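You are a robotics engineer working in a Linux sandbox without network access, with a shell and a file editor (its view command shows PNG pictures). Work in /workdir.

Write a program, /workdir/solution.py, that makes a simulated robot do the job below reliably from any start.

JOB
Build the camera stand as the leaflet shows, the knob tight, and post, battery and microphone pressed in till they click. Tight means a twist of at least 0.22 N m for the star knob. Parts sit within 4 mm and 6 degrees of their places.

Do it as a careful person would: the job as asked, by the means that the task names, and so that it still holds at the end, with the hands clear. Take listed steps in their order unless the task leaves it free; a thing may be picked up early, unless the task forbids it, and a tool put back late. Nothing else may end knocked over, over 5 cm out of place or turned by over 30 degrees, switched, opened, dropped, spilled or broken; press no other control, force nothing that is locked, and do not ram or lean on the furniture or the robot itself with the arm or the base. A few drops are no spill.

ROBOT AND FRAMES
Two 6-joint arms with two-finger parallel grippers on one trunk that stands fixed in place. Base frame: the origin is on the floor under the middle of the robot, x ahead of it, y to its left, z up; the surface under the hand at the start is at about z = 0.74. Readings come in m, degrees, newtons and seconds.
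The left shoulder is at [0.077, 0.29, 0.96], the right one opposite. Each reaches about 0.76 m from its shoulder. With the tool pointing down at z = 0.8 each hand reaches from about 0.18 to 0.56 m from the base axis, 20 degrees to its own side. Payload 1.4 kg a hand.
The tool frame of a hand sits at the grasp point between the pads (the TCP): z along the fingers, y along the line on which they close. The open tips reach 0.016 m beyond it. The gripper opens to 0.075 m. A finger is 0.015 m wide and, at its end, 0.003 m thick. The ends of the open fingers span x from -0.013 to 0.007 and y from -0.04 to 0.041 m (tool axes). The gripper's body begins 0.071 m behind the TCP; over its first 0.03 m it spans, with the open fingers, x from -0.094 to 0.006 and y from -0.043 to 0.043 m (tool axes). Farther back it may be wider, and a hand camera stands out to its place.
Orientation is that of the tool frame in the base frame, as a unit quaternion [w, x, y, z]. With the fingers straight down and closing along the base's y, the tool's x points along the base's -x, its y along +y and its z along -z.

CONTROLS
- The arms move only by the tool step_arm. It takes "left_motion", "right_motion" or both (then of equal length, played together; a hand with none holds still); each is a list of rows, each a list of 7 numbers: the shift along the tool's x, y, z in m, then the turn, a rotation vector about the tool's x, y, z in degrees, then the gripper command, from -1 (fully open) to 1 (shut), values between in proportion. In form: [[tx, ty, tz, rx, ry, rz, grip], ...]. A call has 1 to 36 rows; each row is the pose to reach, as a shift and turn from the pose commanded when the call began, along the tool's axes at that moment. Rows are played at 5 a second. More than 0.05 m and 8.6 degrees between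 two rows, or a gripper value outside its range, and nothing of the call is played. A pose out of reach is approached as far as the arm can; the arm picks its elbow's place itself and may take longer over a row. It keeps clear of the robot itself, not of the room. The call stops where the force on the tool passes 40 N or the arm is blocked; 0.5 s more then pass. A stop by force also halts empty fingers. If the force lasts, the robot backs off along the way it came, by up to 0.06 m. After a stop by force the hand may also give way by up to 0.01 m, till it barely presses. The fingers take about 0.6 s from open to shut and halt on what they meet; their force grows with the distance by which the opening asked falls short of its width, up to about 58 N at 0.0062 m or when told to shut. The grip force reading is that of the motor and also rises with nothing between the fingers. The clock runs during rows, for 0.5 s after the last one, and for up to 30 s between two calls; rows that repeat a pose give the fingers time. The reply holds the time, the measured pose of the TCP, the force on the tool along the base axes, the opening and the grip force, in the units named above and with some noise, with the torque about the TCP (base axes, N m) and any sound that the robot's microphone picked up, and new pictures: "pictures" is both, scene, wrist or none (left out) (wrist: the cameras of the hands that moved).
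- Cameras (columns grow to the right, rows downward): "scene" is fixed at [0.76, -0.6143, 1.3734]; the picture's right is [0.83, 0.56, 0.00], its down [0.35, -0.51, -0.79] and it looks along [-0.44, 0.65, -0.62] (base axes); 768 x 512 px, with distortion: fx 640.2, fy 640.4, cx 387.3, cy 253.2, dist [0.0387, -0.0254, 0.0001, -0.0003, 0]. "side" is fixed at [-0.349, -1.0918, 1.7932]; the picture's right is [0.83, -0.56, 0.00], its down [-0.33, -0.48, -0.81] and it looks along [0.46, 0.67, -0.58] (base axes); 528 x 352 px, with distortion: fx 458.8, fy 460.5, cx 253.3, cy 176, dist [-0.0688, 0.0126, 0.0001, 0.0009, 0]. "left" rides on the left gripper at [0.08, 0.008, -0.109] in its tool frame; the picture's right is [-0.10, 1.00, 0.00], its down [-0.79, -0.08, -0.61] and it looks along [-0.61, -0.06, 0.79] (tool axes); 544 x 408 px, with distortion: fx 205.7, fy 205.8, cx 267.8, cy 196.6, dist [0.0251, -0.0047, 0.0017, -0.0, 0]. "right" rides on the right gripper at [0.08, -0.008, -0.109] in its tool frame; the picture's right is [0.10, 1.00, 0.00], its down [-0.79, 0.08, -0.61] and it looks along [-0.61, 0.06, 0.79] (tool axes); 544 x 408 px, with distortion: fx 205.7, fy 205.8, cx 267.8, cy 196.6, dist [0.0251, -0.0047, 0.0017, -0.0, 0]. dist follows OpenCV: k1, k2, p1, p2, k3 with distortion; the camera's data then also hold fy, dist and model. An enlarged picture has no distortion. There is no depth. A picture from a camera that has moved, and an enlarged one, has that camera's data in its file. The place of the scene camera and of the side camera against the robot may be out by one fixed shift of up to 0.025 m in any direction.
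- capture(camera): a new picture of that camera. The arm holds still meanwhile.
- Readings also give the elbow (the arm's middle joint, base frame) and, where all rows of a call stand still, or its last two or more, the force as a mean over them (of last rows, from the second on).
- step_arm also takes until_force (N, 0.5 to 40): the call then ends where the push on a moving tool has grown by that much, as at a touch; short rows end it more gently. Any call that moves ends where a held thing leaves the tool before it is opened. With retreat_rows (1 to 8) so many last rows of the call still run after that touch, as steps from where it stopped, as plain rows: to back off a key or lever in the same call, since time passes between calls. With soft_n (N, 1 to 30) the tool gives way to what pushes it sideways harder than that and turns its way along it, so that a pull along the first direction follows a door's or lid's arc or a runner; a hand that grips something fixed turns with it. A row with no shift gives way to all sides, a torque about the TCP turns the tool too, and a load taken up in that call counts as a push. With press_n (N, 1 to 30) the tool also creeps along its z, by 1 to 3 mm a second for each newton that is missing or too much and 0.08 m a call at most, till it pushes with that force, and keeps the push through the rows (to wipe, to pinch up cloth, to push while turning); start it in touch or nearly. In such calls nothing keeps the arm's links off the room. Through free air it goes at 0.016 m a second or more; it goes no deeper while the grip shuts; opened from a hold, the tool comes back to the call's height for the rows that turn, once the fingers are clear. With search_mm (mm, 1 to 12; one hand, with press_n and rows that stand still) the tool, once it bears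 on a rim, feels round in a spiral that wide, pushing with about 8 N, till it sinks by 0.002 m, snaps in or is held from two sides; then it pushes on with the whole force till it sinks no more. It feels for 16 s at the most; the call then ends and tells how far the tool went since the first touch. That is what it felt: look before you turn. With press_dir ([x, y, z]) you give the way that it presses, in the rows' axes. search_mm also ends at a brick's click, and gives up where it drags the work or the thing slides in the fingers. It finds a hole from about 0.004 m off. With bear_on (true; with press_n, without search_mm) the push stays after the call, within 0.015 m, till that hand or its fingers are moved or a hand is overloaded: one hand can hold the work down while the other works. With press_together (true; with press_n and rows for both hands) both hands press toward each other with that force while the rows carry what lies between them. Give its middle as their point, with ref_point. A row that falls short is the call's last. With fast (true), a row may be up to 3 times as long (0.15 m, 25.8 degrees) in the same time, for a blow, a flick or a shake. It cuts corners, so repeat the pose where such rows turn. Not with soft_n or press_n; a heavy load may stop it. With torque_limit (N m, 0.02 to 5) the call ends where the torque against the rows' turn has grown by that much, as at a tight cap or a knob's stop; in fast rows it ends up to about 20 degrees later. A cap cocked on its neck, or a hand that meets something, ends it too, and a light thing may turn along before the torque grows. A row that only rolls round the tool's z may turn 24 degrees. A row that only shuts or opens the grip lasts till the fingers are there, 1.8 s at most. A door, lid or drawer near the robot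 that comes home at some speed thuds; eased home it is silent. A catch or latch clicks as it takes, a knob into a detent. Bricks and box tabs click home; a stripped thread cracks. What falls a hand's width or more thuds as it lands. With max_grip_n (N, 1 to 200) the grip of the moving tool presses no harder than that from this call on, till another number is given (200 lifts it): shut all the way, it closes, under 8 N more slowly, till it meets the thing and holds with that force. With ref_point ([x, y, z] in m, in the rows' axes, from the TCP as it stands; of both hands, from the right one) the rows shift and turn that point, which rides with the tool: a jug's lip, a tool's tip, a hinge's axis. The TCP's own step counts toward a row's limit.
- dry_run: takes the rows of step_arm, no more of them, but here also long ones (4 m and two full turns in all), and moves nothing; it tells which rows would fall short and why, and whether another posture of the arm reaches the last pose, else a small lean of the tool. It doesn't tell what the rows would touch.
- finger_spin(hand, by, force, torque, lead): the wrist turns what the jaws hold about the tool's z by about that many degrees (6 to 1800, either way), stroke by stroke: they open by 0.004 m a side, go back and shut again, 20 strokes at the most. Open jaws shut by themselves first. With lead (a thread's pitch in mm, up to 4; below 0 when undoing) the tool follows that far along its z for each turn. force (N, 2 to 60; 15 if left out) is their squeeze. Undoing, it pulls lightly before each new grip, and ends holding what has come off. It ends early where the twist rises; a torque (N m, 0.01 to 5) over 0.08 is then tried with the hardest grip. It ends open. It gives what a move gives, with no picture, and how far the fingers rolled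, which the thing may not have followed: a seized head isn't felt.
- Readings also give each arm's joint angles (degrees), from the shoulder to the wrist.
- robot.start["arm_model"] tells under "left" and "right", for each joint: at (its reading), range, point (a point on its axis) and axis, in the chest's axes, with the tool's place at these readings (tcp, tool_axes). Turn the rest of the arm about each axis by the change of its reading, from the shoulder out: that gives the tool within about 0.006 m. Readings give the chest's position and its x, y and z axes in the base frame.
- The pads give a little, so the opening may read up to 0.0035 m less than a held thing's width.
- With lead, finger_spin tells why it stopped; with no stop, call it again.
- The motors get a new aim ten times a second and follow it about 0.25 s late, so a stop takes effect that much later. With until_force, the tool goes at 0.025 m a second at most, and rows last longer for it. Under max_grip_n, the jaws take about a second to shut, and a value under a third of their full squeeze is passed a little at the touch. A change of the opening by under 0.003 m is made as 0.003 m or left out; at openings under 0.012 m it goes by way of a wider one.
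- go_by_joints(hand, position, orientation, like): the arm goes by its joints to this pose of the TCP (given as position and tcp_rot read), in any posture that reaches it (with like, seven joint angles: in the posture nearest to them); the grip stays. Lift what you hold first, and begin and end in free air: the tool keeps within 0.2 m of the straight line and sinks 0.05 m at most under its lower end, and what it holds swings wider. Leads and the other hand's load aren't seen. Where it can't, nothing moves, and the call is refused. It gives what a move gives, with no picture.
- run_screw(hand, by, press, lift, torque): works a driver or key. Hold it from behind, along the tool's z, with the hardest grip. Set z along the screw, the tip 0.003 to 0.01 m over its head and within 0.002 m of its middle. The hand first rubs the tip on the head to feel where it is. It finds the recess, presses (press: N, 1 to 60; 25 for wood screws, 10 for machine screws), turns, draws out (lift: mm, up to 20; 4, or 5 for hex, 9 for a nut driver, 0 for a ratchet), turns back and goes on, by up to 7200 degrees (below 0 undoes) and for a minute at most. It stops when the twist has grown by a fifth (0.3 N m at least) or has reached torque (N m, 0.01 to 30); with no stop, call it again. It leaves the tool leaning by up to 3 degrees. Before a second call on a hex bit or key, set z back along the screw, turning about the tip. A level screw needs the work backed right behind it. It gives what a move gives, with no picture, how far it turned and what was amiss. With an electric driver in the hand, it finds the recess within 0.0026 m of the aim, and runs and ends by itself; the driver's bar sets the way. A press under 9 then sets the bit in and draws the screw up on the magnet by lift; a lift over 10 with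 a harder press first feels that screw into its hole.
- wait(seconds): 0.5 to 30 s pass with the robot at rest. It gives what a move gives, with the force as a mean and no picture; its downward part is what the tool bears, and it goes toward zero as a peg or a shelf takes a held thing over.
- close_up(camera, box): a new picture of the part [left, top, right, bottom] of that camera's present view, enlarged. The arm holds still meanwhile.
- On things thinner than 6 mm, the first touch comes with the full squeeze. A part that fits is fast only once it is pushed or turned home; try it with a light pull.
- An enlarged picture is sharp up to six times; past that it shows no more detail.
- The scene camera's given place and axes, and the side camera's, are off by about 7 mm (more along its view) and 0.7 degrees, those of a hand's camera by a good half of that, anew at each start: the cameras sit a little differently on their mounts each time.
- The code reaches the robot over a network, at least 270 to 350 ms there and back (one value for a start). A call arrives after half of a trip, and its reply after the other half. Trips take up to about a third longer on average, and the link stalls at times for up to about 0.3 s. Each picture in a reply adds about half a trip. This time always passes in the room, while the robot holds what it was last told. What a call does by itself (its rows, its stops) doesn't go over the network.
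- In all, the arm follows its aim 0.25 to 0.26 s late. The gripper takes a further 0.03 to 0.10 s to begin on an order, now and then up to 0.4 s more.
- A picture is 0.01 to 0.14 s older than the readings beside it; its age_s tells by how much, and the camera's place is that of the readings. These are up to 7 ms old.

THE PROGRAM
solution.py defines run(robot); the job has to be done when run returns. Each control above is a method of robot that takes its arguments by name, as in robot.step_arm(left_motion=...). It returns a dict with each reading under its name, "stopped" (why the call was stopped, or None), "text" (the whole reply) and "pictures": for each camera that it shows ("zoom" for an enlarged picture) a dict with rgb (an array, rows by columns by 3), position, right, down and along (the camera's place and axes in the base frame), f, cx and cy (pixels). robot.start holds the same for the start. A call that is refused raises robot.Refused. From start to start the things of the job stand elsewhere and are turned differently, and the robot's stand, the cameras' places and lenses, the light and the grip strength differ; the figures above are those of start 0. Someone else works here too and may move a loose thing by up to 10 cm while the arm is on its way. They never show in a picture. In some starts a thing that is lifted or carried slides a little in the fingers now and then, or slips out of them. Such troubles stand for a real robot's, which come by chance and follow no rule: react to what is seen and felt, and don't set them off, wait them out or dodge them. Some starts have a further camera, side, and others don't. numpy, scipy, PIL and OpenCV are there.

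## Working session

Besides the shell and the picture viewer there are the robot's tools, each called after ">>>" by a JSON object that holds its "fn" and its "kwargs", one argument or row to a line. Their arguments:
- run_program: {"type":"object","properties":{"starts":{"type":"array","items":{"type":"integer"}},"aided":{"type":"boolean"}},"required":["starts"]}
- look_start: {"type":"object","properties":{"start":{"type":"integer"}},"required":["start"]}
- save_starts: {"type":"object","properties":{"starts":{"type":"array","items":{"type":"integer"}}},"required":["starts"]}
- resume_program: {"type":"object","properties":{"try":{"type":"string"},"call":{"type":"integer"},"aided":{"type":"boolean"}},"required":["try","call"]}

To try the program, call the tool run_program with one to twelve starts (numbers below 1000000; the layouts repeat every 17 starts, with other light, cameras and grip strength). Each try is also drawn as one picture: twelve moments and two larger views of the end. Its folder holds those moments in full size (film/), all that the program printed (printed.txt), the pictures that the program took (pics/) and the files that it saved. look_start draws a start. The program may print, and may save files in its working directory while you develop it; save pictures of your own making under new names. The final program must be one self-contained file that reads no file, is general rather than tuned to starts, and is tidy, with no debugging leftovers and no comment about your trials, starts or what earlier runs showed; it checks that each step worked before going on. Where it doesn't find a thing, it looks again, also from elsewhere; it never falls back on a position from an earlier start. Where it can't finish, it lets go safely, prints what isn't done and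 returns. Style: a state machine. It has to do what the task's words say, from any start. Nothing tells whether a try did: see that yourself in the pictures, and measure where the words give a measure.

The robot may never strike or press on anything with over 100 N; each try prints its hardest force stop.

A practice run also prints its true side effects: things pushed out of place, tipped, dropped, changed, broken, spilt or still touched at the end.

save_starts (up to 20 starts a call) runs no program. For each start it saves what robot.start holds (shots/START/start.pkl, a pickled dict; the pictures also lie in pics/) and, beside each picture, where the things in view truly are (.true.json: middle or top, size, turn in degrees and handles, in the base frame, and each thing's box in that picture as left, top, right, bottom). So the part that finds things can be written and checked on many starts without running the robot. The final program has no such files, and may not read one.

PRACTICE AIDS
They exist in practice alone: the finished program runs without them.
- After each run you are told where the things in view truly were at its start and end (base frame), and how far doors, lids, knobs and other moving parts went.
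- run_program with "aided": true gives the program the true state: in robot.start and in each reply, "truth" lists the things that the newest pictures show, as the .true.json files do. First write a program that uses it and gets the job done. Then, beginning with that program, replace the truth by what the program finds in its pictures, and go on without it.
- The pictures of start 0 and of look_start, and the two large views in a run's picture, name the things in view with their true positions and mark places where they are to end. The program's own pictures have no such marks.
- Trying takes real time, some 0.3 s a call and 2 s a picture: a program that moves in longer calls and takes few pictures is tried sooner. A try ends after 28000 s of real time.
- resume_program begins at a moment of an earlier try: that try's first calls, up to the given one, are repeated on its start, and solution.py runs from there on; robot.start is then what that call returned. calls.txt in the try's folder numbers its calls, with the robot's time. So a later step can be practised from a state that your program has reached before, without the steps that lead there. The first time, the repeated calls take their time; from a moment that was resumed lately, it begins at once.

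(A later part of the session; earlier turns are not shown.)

```bash
cd /workdir; cat dev/src/e_belief.py dev/src/f_sight.py
```

```text
# ------------------------------------------------------------------ belief

TABLE = 0.74
SETTLED = (0.03, 0.03, 0.03, 0.02, 0.02, 0.02)
BACKLASH = 0.13 * DEG
WANDER = np.radians([0.08, 0.1, 0.15, 0.2, 0.15, 0.15])


def gravity_torques(side, q):
    T, points, axes = chain(side, q)
    links = [(1, 1.3, (points[1] + points[2]) / 2), (2, 1.0, (points[2] + points[3]) / 2),
             (3, 0.45, (points[3] + points[4]) / 2), (4, 0.4, points[4]), (5, 0.7, points[4] + 0.08 * T[:3, 2])]
    torques = np.zeros(6)
    for last, mass, middle in links:
        lever = middle - points[:last + 1]
        torques[:last + 1] += 9.81 * mass * (lever[:, 0] * axes[:last + 1, 1] - lever[:, 1] * axes[:last + 1, 0])
    return torques


def about(T, point, covariance):
    """A covariance given in the base's axes about a point, as one of the twist of the frame T."""
    A = adjoint(inv(T) @ shift(*point))
    return A @ covariance @ A.T


class Belief:
    """Where cameras, hands and parts truly are: a Kalman filter over a tree of frames.

    A hand's frame follows from its joint readings and their errors (offset, sag and a wandering rest).
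    Every other frame has a pose in its parent, which is None for the room.
    """

    def __init__(self):
        self.covariance = np.zeros((0, 0))
        self.slot, self.value, self.parent = {}, {}, {}
        self.joints, self.play = {}, {}

    def __contains__(self, name):
        return name in self.value

    def put(self, name, parent, value, covariance):
        if name not in self.slot:
            self.slot[name] = slice(len(self.covariance), len(self.covariance) + len(covariance))
            self.covariance = np.pad(self.covariance, (0, len(covariance)))
        at = self.slot[name]
        self.covariance[at], self.covariance[:, at] = 0, 0
        self.covariance[at, at] = covariance
        self.value[name], self.parent[name] = value, parent

    def add_arm(self, side, q):
        self.put(side + " base", None, shift(*shoulder(side)), spread(8, 4, 3, 0.5, 0.6, 0.3))
        errors = np.radians([0] * 6 + [0, 0.06, -0.04, 0.3, 0.3, 0] + [0] * 6)
        sigmas = np.r_[np.radians([0.8, 0.9, 1.1, 2.6, 1.6, 2.6, 0, 0.06, 0.15, 0.4, 0.7, 0.5]), WANDER]
        self.put(side, side + " base", errors, np.diag(sigmas ** 2))
        self.joints[side], self.play[side] = q, 0.0

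    def forget(self, name):
        self.value.pop(name, None)

    def loosen(self, name, covariance):
        self.covariance[self.slot[name], self.slot[name]] += covariance

    def note_joints(self, side, q, travel=0.0):
        """New readings; the wandering error fades and grows anew with the way travelled."""
        change = q - self.joints[side]
        self.play[side] = np.clip(self.play[side] - change[0], -BACKLASH, BACKLASH)
        self.joints[side] = q
        kept = np.exp(-max(travel, norm(change)) / 0.6)
        at = slice(self.slot[side].stop - 6, self.slot[side].stop)
        self.value[side][12:] *= kept
        self.covariance[at] *= kept
        self.covariance[:, at] *= kept
        self.covariance[at, at] += np.diag((1 - kept ** 2) * WANDER ** 2 + (0.01 * DEG) ** 2)

    def joint_error(self, side, q):
        offset, sag, wander = self.value[side].reshape(3, 6)
        return offset + sag * gravity_torques(side, q) + wander + np.eye(6)[0] * self.play[side]

    def mounting(self, side):
        return self.value[side + " base"] @ shift(*-shoulder(side))

    def where(self, name):
        if name is None:
            return np.eye(4)
        if name in SIDE:
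            q = self.joints[name]
            return self.mounting(name) @ tool_pose(name, q + self.joint_error(name, q))
        return self.where(self.parent[name]) @ self.value[name]

    def slope(self, name):
        """The frame's own twist per unit of each state."""
        J = np.zeros((6, len(self.covariance)))
        if name in SIDE:
            q = self.joints[name] + self.joint_error(name, self.joints[name])
            T = tool_pose(name, q)
            turning = adjoint(pose(T[:3, :3].T)) @ jacobian(name, q)
            J[:, self.slot[name]] = np.hstack([turning, turning * gravity_torques(name, q), turning])
            J[:, self.slot[name + " base"]] = adjoint(inv(T) @ shift(*shoulder(name)))
        elif name is not None:
            J = adjoint(inv(self.value[name])) @ self.slope(self.parent[name])
            J[:, self.slot[name]] += np.eye(6)
        return J

    def between(self, a, b):
        """The pose of b in a, and its slope."""
        T = inv(self.where(a)) @ self.where(b)
        return T, self.slope(b) - adjoint(inv(T)) @ self.slope(a)

    def doubt(self, a, b):
        """The pose of b in a, and its covariance."""
        T, J = self.between(a, b)
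        return T, J @ self.covariance @ J.T

    def observe(self, a, b, measured, covariance, extra=np.zeros(6)):
        """Takes in a measurement of b in a: the pose `measured`, moved on by the twist `extra`."""
        before, step = dict(self.value), np.zeros(len(self.covariance))
        for _ in range(3):
            T, J = self.between(a, b)
            gain = np.linalg.solve(J @ self.covariance @ J.T + covariance, J @ self.covariance).T
            step = gain @ (untwist(inv(T) @ measured) + extra + J @ step)
            for name, value in before.items():
                change = step[self.slot[name]]
                self.value[name] = value + change if name in SIDE else value @ twist(change)
        keep = np.eye(len(step)) - gain @ J
        self.covariance = keep @ self.covariance @ keep.T + gain @ covariance @ gain.T

    def transform(self, name, rows):
        F = np.eye(len(self.covariance))
        F[self.slot[name]] = rows
        self.covariance = F @ self.covariance @ F.T

    def attach(self, name, parent):
        """Hands a frame over to another parent, leaving it where it is."""
        self.value[name], J = self.between(parent, name)
        self.parent[name] = parent
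        self.transform(name, J)

    def relabel(self, name, symmetry):
        """Takes an equivalent pose of a symmetric part as its pose."""
        self.value[name] = self.value[name] @ symmetry
        self.transform(name, adjoint(inv(symmetry)) @ np.eye(len(self.covariance))[self.slot[name]])

    def root(self, name):
        """The hand that carries this part, or the lowest part of the pile that it belongs to."""
        while name not in SIDE and self.parent[name] is not None:
            name = self.parent[name]
        return name


# ------------------------------------------------------------------- sight

SIDE_MOUNTS = {side: pose(Rotation.from_matrix([[0.097 * s, -0.7871, -0.6091], [0.9953, 0.0767 * s, 0.0594 * s],
                                                [0, -0.612, 0.7909]]).as_matrix(), (0.08, -0.008 * s, -0.109))
               for side, s in SIDE.items()}
ON_TABLE = spread(300, 300, 0.3, 0.1, 0.1, 30)
WORK_AREA = np.array([(x, y, TABLE) for x in np.arange(0.2, 0.8, 0.06) for y in np.arange(-0.42, 0.5, 0.06)])


def along_link(a, b):
    z = unit(b - a)
    x = unit(np.cross(z, (0.1, 1, 0.01)))
    return pose(np.array([x, np.cross(z, x), z]).T, a)


class Sight:
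    """Keeps the belief true to the pictures: follows the parts that are known and seeks the others."""

    def __init__(self, robot, belief, openings):
        self.robot, self.belief, self.openings = robot, belief, openings
        self.lenses, self.whites, self.frames = {}, {}, {}
        self.marks = {name: 0.0 for name, part in PARTS.items() if part.mark is not None}
        for camera, picture in robot.start["pictures"].items():
            view = self.lenses[camera] = View(picture)
            if camera in SIDE:
                self.frames[camera] = camera + " eye"
                belief.put(camera + " eye", camera, SIDE_MOUNTS[camera], spread(3.5, 3.5, 6, 0.4, 0.4, 0.4))
            else:
                self.frames[camera] = camera
                belief.put(camera, None, view.stated_pose, spread(14, 14, 18, 0.6, 0.6, 0.6))

    def known(self):
        return [name for name in PARTS if name in self.belief]

    def snap(self, camera, points=None, border=0.02):
        """A new picture: the whole view, or enlarged round these points. None if they are out of view."""
        if points is None:
            return self.develop(camera, self.robot.capture(camera=camera)["pictures"][camera], True)
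        lens = self.lenses[camera]
        placed = apply(inv(self.belief.where(self.frames[camera])), points)
        placed = placed[(placed[:, 2] > 0.03) & lens.inside(lens.project(placed), -20)]
        if not len(placed):
            return None
        pixels, margin = lens.project(placed), lens.f * border / np.median(placed[:, 2])
        low, high = pixels.min(0) - margin, pixels.max(0) + margin
        half = lens.size / 2 * np.clip(((high - low) / lens.size).max(), 1 / 6, 0.95)
        middle = np.clip((low + high) / 2, half, lens.size - half)
        box = [int(round(v)) for v in np.r_[middle - half, middle + half]]
        return self.develop(camera, self.robot.close_up(camera=camera, box=box)["pictures"]["zoom"], False)

    def develop(self, camera, picture, whole):
        view = View(picture)
        view.camera, view.frame = camera, self.frames[camera]
        if whole or camera not in self.whites:
            points = apply(inv(self.belief.where(view.frame)), WORK_AREA[np.abs(WORK_AREA[:, 0] - 0.44) < 0.2])
            seen = Match(view, None, self.blockers(view.frame)).unblocked(points)
            colours = view.at(view.colours, view.project(points[seen]))
            if len(colours) > 15:
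                colours = colours[np.argsort(colours.sum(1))]
                self.whites[camera] = np.median(colours[len(colours) // 2:len(colours) * 9 // 10], 0)
        view.white = self.whites.get(camera, np.percentile(view.colours[::8, ::8], 75, (0, 1)))
        return view

    def blockers(self, frame, but=None):
        """Whatever may stand before a thing: its shape, the camera's pose in it, and a margin."""
        belief, things = self.belief, []
        for side in SIDE:
            tool, mounting = belief.where(side), belief.mounting(side)
            things += [(FINGERS[s], tool @ shift(y=s * self.openings[side] / 2), 1.5 * MM) for s in (-1, 1)]
            things.append((HAND, tool, 4 * MM))
            if frame != side + " eye":
                joints = apply(mounting, chain(side, belief.joints[side])[1])
                stalk = apply(tool, [(-0.015, 0, -0.15), (0.09, 0, -0.115)])
                things += [(shape, along_link(a, b), 0.0) for shape, a, b in (
                    (LINK, joints[1], joints[2]), (LINK, joints[2], joints[3]), (WRIST, joints[3], joints[4]),
                    (STALK, *stalk))]
        things += [(PARTS[name].shape, belief.where(name), 0.8 * MM) for name in self.known() if name != but]
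        eye = belief.where(frame)
        return [(shape, inv(T) @ eye, margin) for shape, T, margin in things]

    def matcher(self, view, name):
        return Match(view, PARTS[name].shape, self.blockers(view.frame, name), PARTS[name].tint)

    def take_in(self, view, name, fit):
        covariance = np.linalg.inv(fit.information + np.linalg.inv(spread(200, 200, 200, 100, 100, 100)))
        self.belief.observe(view.frame, name, fit.pose, covariance, covariance @ fit.pull)

    def calibrate(self, view):
        """Places a hand's camera on its hand by the open fingers."""
        expected, covariance = self.belief.doubt(view.frame, view.camera)
        fit = Match(view, OPEN_FINGERS).locate(expected, covariance)
        trace("fingers", view.camera, fit and round(fit.score, 2))  #dev
        if fit is None or fit.score < 0.5:
            return False
        fit.information = np.linalg.inv(np.linalg.inv(fit.information) + spread(0.25, 0.15, 0.3, 0.4, 0.4, 0.4))
        fit.pull = np.zeros(6)
        self.take_in(view, view.camera, fit)
        return True

    def follow(self, view, name, slack=None):
        """Looks for a part where it is believed to be, or within `slack` (a covariance of its pose) of that.

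        True if it is there, False if it should be in sight but is not, None if the picture cannot tell.
        """
        match = self.matcher(view, name)
        expected, covariance = self.belief.doubt(view.frame, name)
        match.samples(expected)
        if match.in_sight < 25 or match.in_sight < 0.15 * match.possible:
            return None
        well_seen = match.in_sight > 0.5 * match.possible
        fit = match.locate(expected, 2 * covariance + spread(*SETTLED) + (0 if slack is None else slack))
        good = fit is not None and self.credible(match, fit, 0.42 if slack is None else 0.48)
        trace_fit(self, view, name, match, fit, expected, good, slack)  #dev
        if not good:
            return False if well_seen else None
        self.belief.loosen(name, spread(*SETTLED) + (0 if slack is None else slack))
        self.take_in(view, name, fit)
        self.read_mark(view, name)
        return True

    @staticmethod
    def credible(match, fit, least):
        return (fit.score > least + 4 / fit.count and fit.count >= 25 and fit.surprise < 5
                and match.tint_share(fit.pose) > 0.35)

    def read_mark(self, view, name):
        """Tells the marked face of a part from the plain one opposite, and turns the belief round if need be."""
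        part = PARTS[name]
        if part.mark is None:
            return
        other = part.flip if len(part.likenesses) > len(part.turns) else part.turns[1]
        middle, width, height = part.mark
        face = np.array([middle + a * width + b * height for a in np.linspace(-1, 1, 15) for b in np.linspace(-1, 1, 9)])
        match, T = self.matcher(view, name), self.belief.between(view.frame, name)[0]
        for sign, S in ((1, T), (-1, T @ other)):
            points = apply(S, face)
            facing = -unit(points.mean(0)) @ S[:3, :3] @ unit(np.cross(width, height))
            pixels = view.project(points[match.unblocked(points)])
            if facing > 0.25 and len(pixels) > 0.6 * len(face) and np.ptp(pixels, axis=0).min() > 14:
                low, high = np.percentile(view.at(view.colours, pixels).mean(1), (8, 92))
                self.marks[name] += sign * facing * np.clip((high - low - 0.38) / 0.2, -1, 1)
                trace("mark", name, sign, round(high - low, 2), round(self.marks[name], 2))  #dev
        if self.marks[name] < 0:
            self.belief.relabel(name, other)
            self.marks[name] *= -1

    def look(self, camera, names, points=None, slack=None, border=0.02):
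        """Takes an enlarged picture of some points (or of the first part) and follows the parts in it."""
        if points is None:
            points = apply(self.belief.where(names[0]), PARTS[names[0]].shape.corners)
        view = self.snap(camera, points, border)
        slack = slack or {}
        return {name: view and self.follow(view, name, slack.get(name)) for name in names if name in self.belief}

    def guesses(self, view, name, rests, places):
        """The likeliest resting poses of a part round these places, each with its merit, the best first."""
        part, eye = PARTS[name], self.belief.where(view.frame)
        match, rough = self.matcher(view, name), Match(view, part.shape, (), part.tint)
        tinted = cv2.integral(view.tint_map(part.tint))
        count = int(np.clip(part.shape.radius / (2 * MM), 12, 40))
        results = []
        for place in places[match.unblocked(apply(inv(eye), places + 0.03 * Z))
                            | match.unblocked(apply(inv(eye), places))]:
            spot = apply(inv(eye), place + 0.01 * Z)
            per_metre = view.f / spot[2]
            (u0, v0), (u1, v1) = (np.clip(view.project(spot) + s * per_metre * (0.04 + 0.5 * part.shape.radius),
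                                          0, view.size).astype(int) for s in (-1, 1))
            if (tinted[v1, u1] - tinted[v0, u1] - tinted[v1, u0] + tinted[v0, u0]) / per_metre ** 2 < 2.5e-4:
                continue
            level = int(np.clip(np.round(np.log2(per_metre * np.clip(part.shape.radius / 18, 1.5 * MM, 4 * MM))), 0, 4))
            for rest in rests:
                period = 2 * np.pi / (len(part.turns) if abs(rest[2, 2]) > 0.9 else 1)
                for yaw in np.linspace(0, period, int(np.ceil(count * period / 2 / np.pi)), endpoint=False):
                    T = inv(eye) @ pose(rz(yaw), place) @ rest
                    merit, moved = rough.slide(T, level, 0.042 * per_metre)
                    ray = eye[:3, :3] @ apply(moved, part.shape.centre)
                    height = TABLE + apply(rest, part.shape.centre)[2]
                    if ray[2] < -0.01:
                        spot = eye[:3, 3] + ray * (height - eye[2, 3]) / ray[2]
                        results.append((merit, pose(rz(yaw), (spot[0], spot[1], place[2])) @ rest))
        results.sort(key=lambda r: -r[0])
        best = []
        for merit, T in results:
            centre = apply(T, part.shape.centre)
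            close = sum(norm(centre - apply(S, part.shape.centre)) < 0.03 for _, S in best)
            twin = any(np.abs(apply(T, part.shape.corners) - apply(S, part.shape.corners)).max() < 0.4 * part.shape.radius
                       for _, S in best)
            if close < 3 and not twin and self.free(name, T):
                best.append((merit, T))
            if len(best) == 6 or merit < 0.6 * results[0][0]:
                break
        return best

    def free(self, name, T):
        """Whether a part could be there without running through another."""
        points = apply(T, PARTS[name].shape.inner)
        return all((PARTS[other].shape.distance(apply(inv(self.belief.where(other)), points)) < -MM).mean() < 0.1
                   for other in self.known() if other != name and self.belief.root(other) != name)

    def judge(self, view, name, T, lean=0.3):
        """Fits a part round a guessed resting pose; gives the fit if it is credible."""
        match, eye = self.matcher(view, name), self.belief.where(view.frame)
        room, doubt = self.belief.doubt(view.frame, None)
        covariance = (about(T, apply(T, PARTS[name].shape.centre), spread(4, 4, lean, lean, lean, 6))
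                      + adjoint(inv(T)) @ doubt @ adjoint(inv(T)).T)
        fit = match.locate(inv(eye) @ T, covariance)
        good = fit is not None and fit.share_seen > 0.45 and self.credible(match, fit, 0.36)
        trace_fit(self, view, name, match, fit, inv(eye) @ T, good, "judge")  #dev
        return fit if good else None

    def adopt(self, view, name, T, fit, lean=0.0):
        """Takes a part as resting on the table, seen as the fit says."""
        part = PARTS[name]
        seen = self.belief.where(view.frame) @ fit.pose
        T = pose(rz(yaw_of(seen @ inv(T)))) @ T
        T[:2, 3] += (apply(seen, part.shape.centre) - apply(T, part.shape.centre))[:2]
        covariance = ON_TABLE + spread(0, 0, lean, lean, lean, 0)
        self.belief.put(name, None, T, about(T, apply(T, part.shape.centre), covariance))
        self.take_in(view, name, fit)
        if name in self.marks:
            self.marks[name] = 0.0
            self.read_mark(view, name)
```

```bash
cd /workdir; cat dev/base.py dev/harness.py dev/f1.py; cat solution.py; ls runs; ls start0/pics
```

```text
import sys,glob,pickle,time,os
for f in sorted(glob.glob('/workdir/dev/src/*.py')): exec(compile(open(f).read(),f,'exec'))
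np.set_printoptions(precision=2,suppress=True,linewidth=200)
sys.path.insert(0,'/workdir');from tile import tile
TRUE={'plate':('stand plate',(0,0,20)),'post':('square post',(0,0,90)),'block':('post block',(0,0,17)),'spacer':('square spacer',(0,0,14)),'lamp':('ring lamp',(70,0,10)),'arm':('camera arm',(64,0,10)),'camera':('video camera',(0,0,40)),'battery':('camera battery',(0,0,10.3)),'knob':('star knob',(0,0,13)),'microphone':('microphone',(0,0,49))}
def true_pose(truth,n):
    t=[t for t in truth if t['name']==TRUE[n][0]]
    if not t: return None
    return pose(rz(t[0]['yaw']*DEG),t[0]['centre'])@shift(*-np.array(TRUE[n][1])*MM)
def overlay(view,m,T,gamma=0.7,im=None):
    if im is None: im=np.ascontiguousarray((255*(view.rgb/255.)**gamma).astype(np.uint8))
    _,px,n,o=m.samples(T,3000)
    for p,k in zip(px,o): cv2.circle(im,tuple(np.round(p*16).astype(int)),14,(0,255,0) if k else (0,255,255),-1,cv2.LINE_AA,4)
    return im
def mount0(h):
    s=SIDE[h];R=np.array([[0.097*s,0.9953,0],[-0.7871,0.0767*s,-0.612],[-0.6091,0.0594*s,0.7909]]).T;u,_,v=np.linalg.svd(R);return pose(u@v,[0.08,-0.008*s,-0.109])
def plot(x,y,w=300,h=200,label=''):
    im=np.full((h,w,3),255,np.uint8);x=np.array(x,float);y=np.array(y,float)
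    u=10+(x-x.min())/(np.ptp(x)+1e-9)*(w-20);v=h-14-(y-y.min())/(np.ptp(y)+1e-9)*(h-34)
    P=np.c_[u,v].round().astype(np.int32);cv2.polylines(im,[P],False,(120,120,255),1,cv2.LINE_AA)
    for p in P: cv2.circle(im,tuple(map(int,p)),2,(0,0,0),-1)
    cv2.putText(im,f'{label} y {y.min():.2f}..{y.max():.2f} x {np.ptp(x):.2f}',(25,12),0,.4,(200,0,0),1,cv2.LINE_AA);cv2.rectangle(im,(0,0),(w-1,h-1),(0,0,0))
    return im
import json
def shot(s):
    st=pickle.load(open(f'/workdir/shots/{s}/start.pkl','rb'));tr={}
    for f in glob.glob(f'/workdir/shots/{s}/pics/*.true.json'):
        for t in json.load(open(f))['things']: tr[t['name']]=t
    return st,list(tr.values())
import pickle,time,os,sys
from kin import *
np.set_printoptions(precision=2,suppress=True,linewidth=200)
class Cam:
    def __init__(s,p):
        s.T=pose(np.array([p['right'],p['down'],p['along']]).T,p['position'])
        u,_,v=np.linalg.svd(s.T[:3,:3]);s.T[:3,:3]=u@v
        s.K=np.array([[p['f'],0,p['cx']],[0,p.get('fy',p['f']),p['cy']],[0,0,1]])
        s.dist=np.array(p.get('dist',np.zeros(5)),float);s.h,s.w=p['rgb'].shape[:2]
    def proj(s,P):
        Q=app(inv(s.T),np.atleast_2d(P))
        return cv2.projectPoints(Q,np.zeros(3),np.zeros(3),s.K,s.dist)[0][:,0]
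    def box(s,P,r,minzoom=None):
        c=s.proj(P)[0];d=app(inv(s.T),P)[2];k=s.K[0,0]*r/d
        hh=max(k,s.h/12);hw=hh*s.w/s.h
        hh=min(hh,s.h/2);hw=min(hw,s.w/2)
        c=np.clip(c,[hw,hh],[s.w-hw,s.h-hh])
        return [int(round(v)) for v in (c[0]-hw,c[1]-hh,c[0]+hw,c[1]+hh)]
class Dev:
    def __init__(s,robot):
        s.robot=robot;s.C={h:read_pose(robot.start,h) for h in SIDE};s.g={h:-1 for h in SIDE};s.r=robot.start;s.log=[]
        s.f=open('log.txt','w');s.t0=time.time();s.keep('start',robot.start)
    def p(s,*a): print(*a,file=s.f,flush=True)
    def keep(s,tag,r):
        s.log.append((tag,{h:c.copy() for h,c in s.C.items()},r));return r
    def save(s):
        s.p('real',time.time()-s.t0,s.t0);pickle.dump(s.log,open('log.pkl','wb'))
    def rows(s,h,T,g,n=None,step=0.045,astep=8):
        D=inv(s.C[h])@T;v=rotvec(D);n=n or int(max(1,np.ceil(np.linalg.norm(D[:3,3])/step),np.ceil(np.degrees(np.linalg.norm(v))/astep)))
        return [[*map(float,D[:3,3]*k/n),*map(float,np.degrees(v)*k/n),float(g)] for k in range(1,n+1)]
    def go(s,h,T,tag='',g=None,hold=0,pictures='none',n=None,**kw):
        if g is not None: s.g[h]=g
        rows=s.rows(h,T,s.g[h],n);rows+=[rows[-1]]*hold
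        s.r=r=s.robot.step_arm(**{h+'_motion':rows},pictures=pictures,**kw);s.C[h]=read_pose(r,h) if r['stopped'] else T.copy()
        s.show(h,tag);return s.keep(tag,r)
    def show(s,h,tag):
        r=s.r;T=read_pose(r,h)
        s.p(tag,h,r['time_s'],'p',T[:3,3]*1e3,'err',(T[:3,3]-s.C[h][:3,3])*1e3,np.degrees(rotvec(T@inv(s.C[h]))),'F',r[h+'_ft_force'],r[h+'_ft_torque'],'w',r[h+'_grip_width'],r[h+'_grasp_force'],r['stopped'],
          [l for l in r['text'].split('\n') if not l.startswith(('left_','right_','chest','time_s')) and 'joints allow' not in l])
    def zoom(s,cam,box,tag):
        return s.keep(tag,s.robot.close_up(camera=cam,box=box))
from base import *
class R: pass
def err(n,T,W):
    p=PARTS[n]
    if n=='microphone': return norm(apply(T,p.shape.middle)-W[:3,3]-W[:3,:3]@p.shape.middle)*1e3,0
    return norm(apply(T,p.shape.middle)-apply(W,p.shape.middle))*1e3,min(angle_of(inv(T@S)@W) for S in p.likenesses)/DEG
for s in map(int,sys.argv[1].split(',')):
    st,tr=shot(s);rb=R();rb.start=st;b=Belief()
    for h in SIDE: b.add_arm(h,np.radians(np.delete(st[h+'_joint angles'],2)))
    S=Sight(rb,b,{h:.075 for h in SIDE});V={c:S.develop(c,p,True) for c,p in st['pictures'].items()}
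    cal=[S.calibrate(V[h]) for h in SIDE];line=f'{s} {cal} '
    for n in PARTS:
        if n=='post': continue
        t=time.time();W=true_pose(tr,n);res=''
        for c in('scene','left','right'):
            if n in b: res+=c[0]+{True:'+',False:'-',None:'0'}[S.follow(V[c],n)];continue
            g=S.guesses(V[c],n,PARTS[n].rests[:1],WORK_AREA);F=[(S.judge(V[c],n,T),T) for m,T in g];F=[f for f in F if f[0]]
            if F:
                f,T=max(F,key=lambda a:a[0].score);S.adopt(V[c],n,T,f);res+=c[0].upper()+'%.2f'%f.score
        line+=f'|{n[:4]} {res} %.1fs '%(time.time()-t)
        if n in b and W is not None: e=err(n,b.where(n),W);line+='%.0f/%.0f'%e+('!!!' if e[0]>25 or e[1]>8 else '')
        elif W is not None: line+='MISS'
    print(line,flush=True)
import sys
sys.path.insert(0,'/workdir/dev')
from harness import *
import base as B
def run(robot):
    d=Dev(robot);tr={t['name']:t for t in robot.start['truth']};c=np.array(tr['stand plate']['centre'])
    h='right';d.go('left',down([0.25,0.27,1.0],0,0.1))
    def qs(tag):
        q=np.delete(d.r[h+'_joint angles'],2);qc=np.degrees(B.joints_for(h,d.C[h]));J=B.jacobian(h,np.radians(q))
        d.p('   dq',q-qc,'tau',J.T@np.r_[d.r[h+'_ft_force'],d.r[h+'_ft_torque']])
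    for tilt in (0,0.6):
        at=lambda z:down([c[0]-0.02,c[1]-0.02,z],0.55,tilt)
        d.go(h,at(0.85),g=1);d.go(h,at(0.775),hold=2);qs('')
        for z in (0.76,0.75,0.735,0.72):
            d.go(h,at(z),f'push {tilt} {z}',hold=4,n=4);qs('')
            if d.r['stopped']: break
        d.go(h,at(0.80));d.go(h,at(0.772),hold=2)
        for f in (8,25):
            T=d.C[h].copy()
            d.go(h,T,f'press {tilt} {f}',hold=19,press_n=f,press_dir=[float(x) for x in T[:3,:3].T@[0,0,-1]]);qs('')
            r=d.r=robot.wait(seconds=0.5);d.show(h,'after');d.C[h]=read_pose(r,h)
            d.go(h,at(0.80),'up');d.go(h,at(0.772),hold=2)
        d.go(h,at(0.85))
    at=lambda x,z:down([x,c[1]-0.02,z],0.0,0.1)
    d.go(h,at(c[0]-0.095,0.85));d.go(h,at(c[0]-0.095,0.761))
    for x in (-0.08,-0.07,-0.06,-0.05,-0.04):
        r=d.go(h,at(c[0]+x,0.761),'shove',n=5,hold=3,pictures='scene');d.p([t for t in r['truth'] if t['name']=='stand plate'])
    d.go(h,at(c[0]-0.09,0.761));d.go(h,at(c[0]-0.09,0.9))
    d.save()
002_start8
003_start8
004_start1
004_start10
004_start5
004_start8
005_start0
005_start16
005_start6
006_start0
006_start8
007_start0
000_left.json
000_left.png
000_right.json
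000_right.png
000_scene.json
000_scene.png
000_side.json
000_side.png
```

View /workdir/start0/pics/000_scene.png

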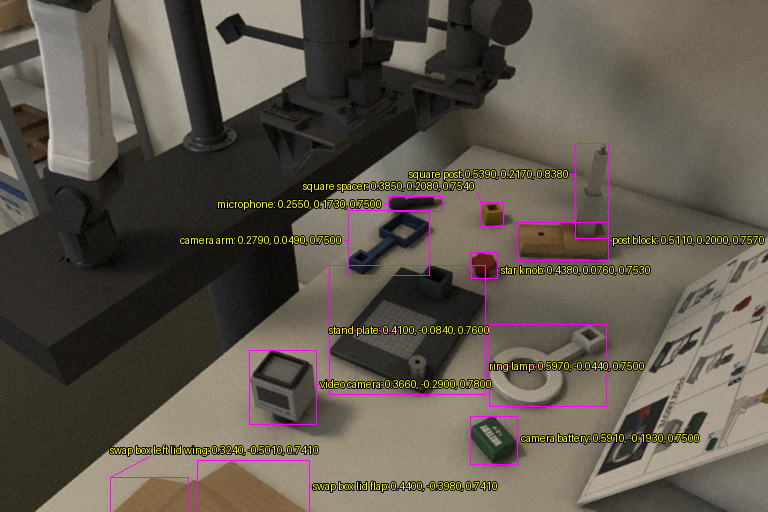

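```bash
cd /workdir; cat runs/007_start0/log.txt | cut -c1-330 | head -50; ls view | head -50; python3 - <<'E'
import json
d=json.load(open('shots/3/pics/000_scene.true.json'))
for t in d['things']: print(t)
print({k:v for k,v in d.items() if k!='things'})
E
```

```text
 left 1.5 p [251.8 269.  999.7] err [ 1.8 -1.  -0.3] [ 0.1  -0.23  0.23] F [1.5, -0.8, 1.2] [0.06, -0.01, 0.01] w 0.075 0.0 None []
 right 3.3 p [ 389.5 -106.2  851.7] err [-0.5 -2.2  1.7] [-0.06  0.22 -0.55] F [-4.5, -3.0, -1.2] [-0.05, -0.04, -0.01] w 0.0 42.4 None []
 right 4.9 p [ 391.3 -104.4  778.4] err [ 1.3 -0.4  3.4] [ 0.28 -0.16 -0.3 ] F [-0.5, -0.1, 0.4] [0.06, 0.04, -0.01] w 0.0 42.6 None []
   dq [-0.19 -0.52 -0.06  0.18 -0.1   0.12] tau [ 0.05 -0.05  0.11  0.14 -0.1   0.02]
push 0 0.76 right 7.3 p [ 391.8 -103.7  768.1] err [1.8 0.3 8.1] [ 0.31 -0.27 -0.3 ] F [-0.7, 0.1, 3.8] [0.04, -0.07, -0.01] w 0.0 42.4 None []
   dq [-0.19 -0.99 -0.3   0.99 -0.1   0.12] tau [ 0.16 -1.36 -0.53  0.21 -0.07  0.03]
push 0 0.75 right 9.7 p [ 391.9 -103.7  767.3] err [ 1.9  0.3 17.3] [ 0.31 -0.27 -0.3 ] F [-0.2, -0.7, 6.7] [0.05, -0.07, 0.0] w 0.0 42.7 None []
   dq [-0.19 -2.13 -0.61  2.44 -0.1   0.12] tau [-0.19 -2.43 -1.04  0.33  0.08 -0.02]
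push 0 0.735 right 12.1 p [ 391.6 -103.6  766.6] err [ 1.6  0.4 31.6] [ 0.31 -0.27 -0.19] F [-3.4, -1.6, 12.6] [0.06, -0.08, 0.0] w 0.0 41.9 None []
   dq [-0.09 -3.99 -0.91  4.6  -0.1   0.12] tau [ 0.14 -3.98 -0.87  1.34 -0.07  0.02]
push 0 0.72 right 14.5 p [ 391.7 -103.8  765.6] err [ 1.7  0.2 45.6] [ 0.   0.  -0.3] F [-3.2, -2.6, 20.6] [0.07, -0.12, 0.01] w 0.0 42.8 None []
   dq [-0.19 -5.64 -1.52  7.16  0.    0.12] tau [-0.23 -6.87 -2.14  1.75  0.11 -0.03]
 right 15.7 p [ 384.5 -107.8  793.5] err [-5.5 -3.8 -6.5] [-0.74  1.34 -0.19] F [-0.7, 0.5, -0.2] [0.06, -0.03, 0.0] w 0.0 42.7 None []
 right 17.1 p [ 392.5 -103.1  774.3] err [2.5 0.9 2.3] [ 0.34 -0.38 -0.19] F [1.3, 1.5, 0.2] [-0.04, 0.03, 0.01] w 0.0 42.3 None []
press 0 8 right 21.9 p [ 392.  -103.3  767.1] err [ 2.   0.7 -4.9] [ 0.2  -0.3  -0.19] F [-1.5, -1.8, 9.9] [0.0, -0.08, -0.06] w 0.0 42.6 None []
   dq [-0.09  0.64  0.1  -1.04  0.    0.12] tau [-0.36 -3.26 -0.95  0.89  0.18  0.03]
after right 23.2 p [ 392.  -103.3  767.1] err [ 2.   0.7 -4.9] [ 0.2  -0.3  -0.19] F [-1.5, -0.8, 9.0] [0.04, -0.04, -0.01] w 0.0 42.1 None []
up right 24.2 p [ 386.4 -106.4  774.2] err [ -3.6  -2.4 -25.8] [-0.47  0.82 -0.05] F [1.4, 0.6, -1.3] [0.0, 0.0, -0.04] w 0.0 42.6 None []
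 right 25.6 p [ 389.6 -103.9  767.7] err [-0.4  0.1 -4.3] [ 0.03 -0.11 -0.08] F [0.3, -0.5, 7.2] [0.06, -0.06, -0.01] w 0.0 42.6 None []
press 0 25 right 30.5 p [ 389.7 -104.1  765.1] err [-0.3 -0.1 -6.9] [-0.2   0.3  -0.05] F [-3.5, -1.6, 24.6] [0.09, -0.12, -0.01] w 0.0 42.6 None []
   dq [ 0.01  1.14 -0.3  -0.44  0.    0.02] tau [ 0.15 -8.35 -2.88  1.89 -0.07  0.03]
after right 31.8 p [ 389.7 -104.1  765.1] err [-0.3 -0.1 -6.9] [-0.2   0.3  -0.05] F [-3.2, -2.6, 24.0] [0.08, -0.13, 0.04] w 0.0 43.0 None []
up right 32.8 p [ 389.8 -104.2  767.3] err [ -0.2  -0.2 -32.7] [-0.2   0.3  -0.05] F [1.6, 0.9, 10.1] [0.0, -0.01, -0.04] w 0.0 42.8 None []
 right 34.1 p [ 389.5 -104.   765.3] err [-0.5  0.  -6.7] [-0.2   0.3  -0.05] F [-3.4, -3.2, 22.2] [0.08, -0.11, -0.01] w 0.0 41.7 None []
 right 35.4 p [ 383.8 -107.9  789.3] err [ -6.2  -3.9 -60.7] [-0.81  1.2  -0.05] F [-0.5, -0.4, -1.9] [-0.02, -0.06, -0.03] w 0.0 42.1 None []
 right 37.2 p [ 388.3 -104.3  792.9] err [ -1.7  -0.3 -57.1] [-0.32  0.43  0.15] F [2.2, 2.1, 0.4] [0.0, 0.04, 0.01] w 0.0 42.6 None []
 right 38.5 p [ 395.  -101.4  772.6] err [0. 0. 0.] [0. 0. 0.] F [-0.2, 1.5, 0.2] [-0.05, 0.04, 0.03] w 0.0 0.5 stopped in row 3 (right hand): the force on the tool passed its limit at 40 N (the readings are from after the stop); the commanded pose is now the measured one ['stops so far: 1, the hardest at 40 N', 'stopped in row 
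   dq [ 0.05  0.    0.13 -0.19 -0.01 -0.04] tau [ 0.57 -0.13 -0.24 -0.09 -0.23  0.02]
push 0.6 0.76 right 40.9 p [ 394.7 -101.4  771.7] err [ 4.7  2.6 11.7] [ 1.02 -1.53  0.  ] F [-4.4, -1.9, 8.8] [-0.02, 0.01, -0.01] w 0.0 0.2 None ['stops so far: 1, the hardest at 40 N']
   dq [-0.17 -1.89  0.18 -0.12 -0.27 -0.12] tau [ 0.23 -2.33 -0.18  0.13 -0.1   0.03]
push 0.6 0.75 right 43.3 p [ 397.1 -100.   770.8] err [ 7.1  4.  20.8] [ 1.37 -1.95  0.09] F [-6.2, -4.7, 16.2] [-0.08, 0.12, -0.03] w 0.0 0.0 None ['stops so far: 1, the hardest at 40 N']
   dq [-0.17 -3.57  0.01  1.13 -0.37 -0.12] tau [-0.37 -4.42 -0.68  0.07  0.14 -0.01]
push 0.6 0.735 right 44.7 p [400.3 -98.2 772.6] err [0. 0. 0.] [0. 0. 0.] F [0.7, 0.7, 1.1] [-0.07, 0.03, -0.02] w 0.0 0.1 stopped in row 3 (right hand): the force on the tool passed its limit at 40 N (the readings are from after the stop); the commanded pose is now the measured one ['stops so far: 2, the hardest at 40 N', 'stop
   dq [-0.08  0.05  0.    0.05 -0.14 -0.1 ] tau [ 0.08 -0.53 -0.63 -0.27  0.01 -0.  ]
 right 45.7 p [ 387.4 -105.   794.9] err [-2.6 -1.  -5.1] [-0.18  0.36  0.17] F [0.6, 1.0, -0.1] [0.02, -0.06, 0.01] w 0.0 0.1 None ['stops so far: 2, the hardest at 40 N']
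 right 47.1 p [ 390.3 -103.3  773.8] err [0.3 0.7 1.8] [ 0.26 -0.27  0.14] F [0.4, -0.3, 0.5] [-0.02, 0.02, 0.01] w 0.0 0.0 None ['stops so far: 2, the hardest at 40 N']
press 0.6 8 right 51.9 p [ 394.7 -100.9  771.6] err [ 4.7  3.1 -0.4] [ 0.93 -1.33  0.13] F [-4.8, -2.7, 9.4] [-0.06, 0.12, -0.01] w 0.0 0.0 None ['stops so far: 2, the hardest at 40 N']
   dq [ 0.03  0.52  0.32 -2.47 -0.17 -0.02] tau [ 0.04 -2.3   0.1   0.35 -0.04  0.03]
after right 53.2 p [ 394.7 -100.8  771.6] err [ 4.7  3.2 -0.4] [ 0.93 -1.33  0.13] F [-4.1, -3.3, 10.4] [-0.04, 0.11, 0.01] w 0.0 0.0 None ['stops so far: 2, the hardest at 40 N']
up right 54.3 p [ 381.9 -109.8  780.2] err [ -8.1  -5.8 -19.8] [-1.44  2.38 -0.03] F [-1.6, -0.7, -1.2] [0.02, -0.04, -0.04] w 0.0 0.0 None ['stops so far: 2, the hardest at 40 N']
 right 55.7 p [ 388.7 -105.   771.5] err [-1.3 -1.  -0.5] [-0.22  0.61  0.06] F [-3.5, -1.5, 9.0] [-0.1, 0.15, -0.01] w 0.0 0.0 None ['stops so far: 2, the hardest at 40 N']
press 0.6 25 right 58.6 p [398.1 -99.9 772.4] err [0. 0. 0.] [0. 0. 0.] F [0.1, 0.3, 0.7] [-0.05, 0.03, 0.01] w 0.0 0.1 stopped in row 11 (right hand): the force on the tool passed its limit at 40 N (the readings are from after the stop); the commanded pose is now the measured one ['stops so far: 3, the hardest at 40 N', 'stoppe
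   dq [-0.03 -0.01  0.09 -0.03  0.08 -0.03] tau [ 0.09 -0.25 -0.23 -0.08 -0.02 -0.02]
after right 59.9 p [398.2 -99.9 772.5] err [0.1 0.  0.1] [0. 0. 0.] F [0.2, 0.2, 1.1] [-0.05, 0.08, -0.04] w 0.0 0.0 None ['stops so far: 3, the hardest at 40 N']
up right 60.9 p [ 387.3 -106.4  794.2] err [-2.7 -2.4 -5.8] [-0.19  0.24 -0.08] F [0.5, -0.1, -1.2] [0.06, -0.07, -0.03] w 0.0 0.2 None ['stops so far: 3, the hardest at 40 N']
 right 62.3 p [ 389.6 -104.3  772.3] err [-0.4 -0.3  0.3] [ 0.15 -0.3   0.1 ] F [-0.6, -1.1, 1.1] [-0.03, 0.06, 0.04] w 0.0 0.1 None ['stops so far: 3, the hardest at 40 N']
 right 63.5 p [ 388.1 -105.   845.6] err [-1.9 -1.  -4.4] [-0.05  0.02  0.07] F [0.6, 0.2, -1.1] [0.05, -0.04, 0.04] w 0.0 0.0 None ['stops so far: 3, the hardest at 40 N']
 right 65.5 p [ 313.7 -106.9  848. ] err [-1.3 -2.9 -2. ] [-0.34 -0.12 -0.02] F [0.2, -0.5, -0.3] [-0.04, -0.06, 0.02] w 0.0 0.0 None ['stops so far: 3, the hardest at 40 N']
 right 66.7 p [ 316.  -105.6  767.4] err [ 1.  -1.6  6.4] [-0.34 -0.12 -0.13] F [0.6, -0.6, 10.1] [0.02, -0.08, -0.06] w 0.0 0.1 None ['stops so far: 3, the hardest at 40 N']
shove right 69.1 p [ 318.1 -107.2  767.6] err [-11.9  -3.2   6.6] [-0.7   2.18  0.19] F [-4.2, -0.3, 6.8] [0.0, -0.06, -0.03] w 0.0 0.0 None ['stops so far: 3, the hardest at 40 N']
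lamp.png
leaf.png
microphone.png
parts.png
plate.png
scenes_a.png
scenes_b.png
scenes_c.png
v.png
w.png
{'name': 'stand plate', 'centre': [0.466, -0.078, 0.76], 'size': [0.2, 0.14, 0.04], 'yaw': -89.0, 'tilt': 0, 'foot_top_z': [0.74, 0.78], 'box': [312, 269, 425, 368]}
{'name': 'ring lamp', 'centre': [0.648, -0.224, 0.75], 'size': [0.17, 0.09, 0.02], 'yaw': -105.0, 'tilt': 0, 'foot_top_z': [0.74, 0.76], 'box': [471, 298, 524, 377]}
{'name': 'square spacer', 'centre': [0.506, 0.31, 0.754], 'size': [0.028, 0.028, 0.028], 'yaw': -74.0, 'tilt': 0, 'foot_top_z': [0.74, 0.768], 'box': [303, 181, 321, 201]}
{'name': 'camera arm', 'centre': [0.326, -0.105, 0.75], 'size': [0.158, 0.055, 0.02], 'yaw': -89.0, 'tilt': 0, 'foot_top_z': [0.74, 0.76], 'box': [276, 314, 332, 392]}
{'name': 'video camera', 'centre': [0.43, -0.336, 0.78], 'size': [0.056, 0.046, 0.08], 'yaw': -89.0, 'tilt': 0, 'foot_top_z': [0.74, 0.82], 'box': [391, 389, 434, 446]}
{'name': 'square post', 'centre': [0.601, 0.118, 0.838], 'size': [0.024, 0.024, 0.18], 'yaw': -83.0, 'tilt': 0, 'foot_top_z': [0.748, 0.928], 'box': [378, 161, 395, 228]}
{'name': 'star knob', 'centre': [0.53, 0.218, 0.753], 'size': [0.04, 0.04, 0.026], 'yaw': 156.0, 'tilt': 0, 'foot_top_z': [0.74, 0.766], 'box': [327, 202, 347, 220]}
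{'name': 'camera battery', 'centre': [0.605, 0.007, 0.75], 'size': [0.042, 0.032, 0.021], 'yaw': -4.0, 'tilt': 0, 'foot_top_z': [0.74, 0.761], 'box': [399, 252, 425, 274]}
{'name': 'microphone', 'centre': [0.304, 0.176, 0.75], 'size': [0.026, 0.026, 0.098], 'yaw': 156.0, 'tilt': 86, 'foot_top_z': [0.732, 0.769], 'box': [233, 242, 254, 272]}
{'name': 'post block', 'centre': [0.569, 0.114, 0.757], 'size': [0.052, 0.13, 0.034], 'yaw': -83.0, 'tilt': 0, 'foot_top_z': [0.74, 0.774], 'box': [340, 213, 407, 258]}
{'time_s': 0.0}
```

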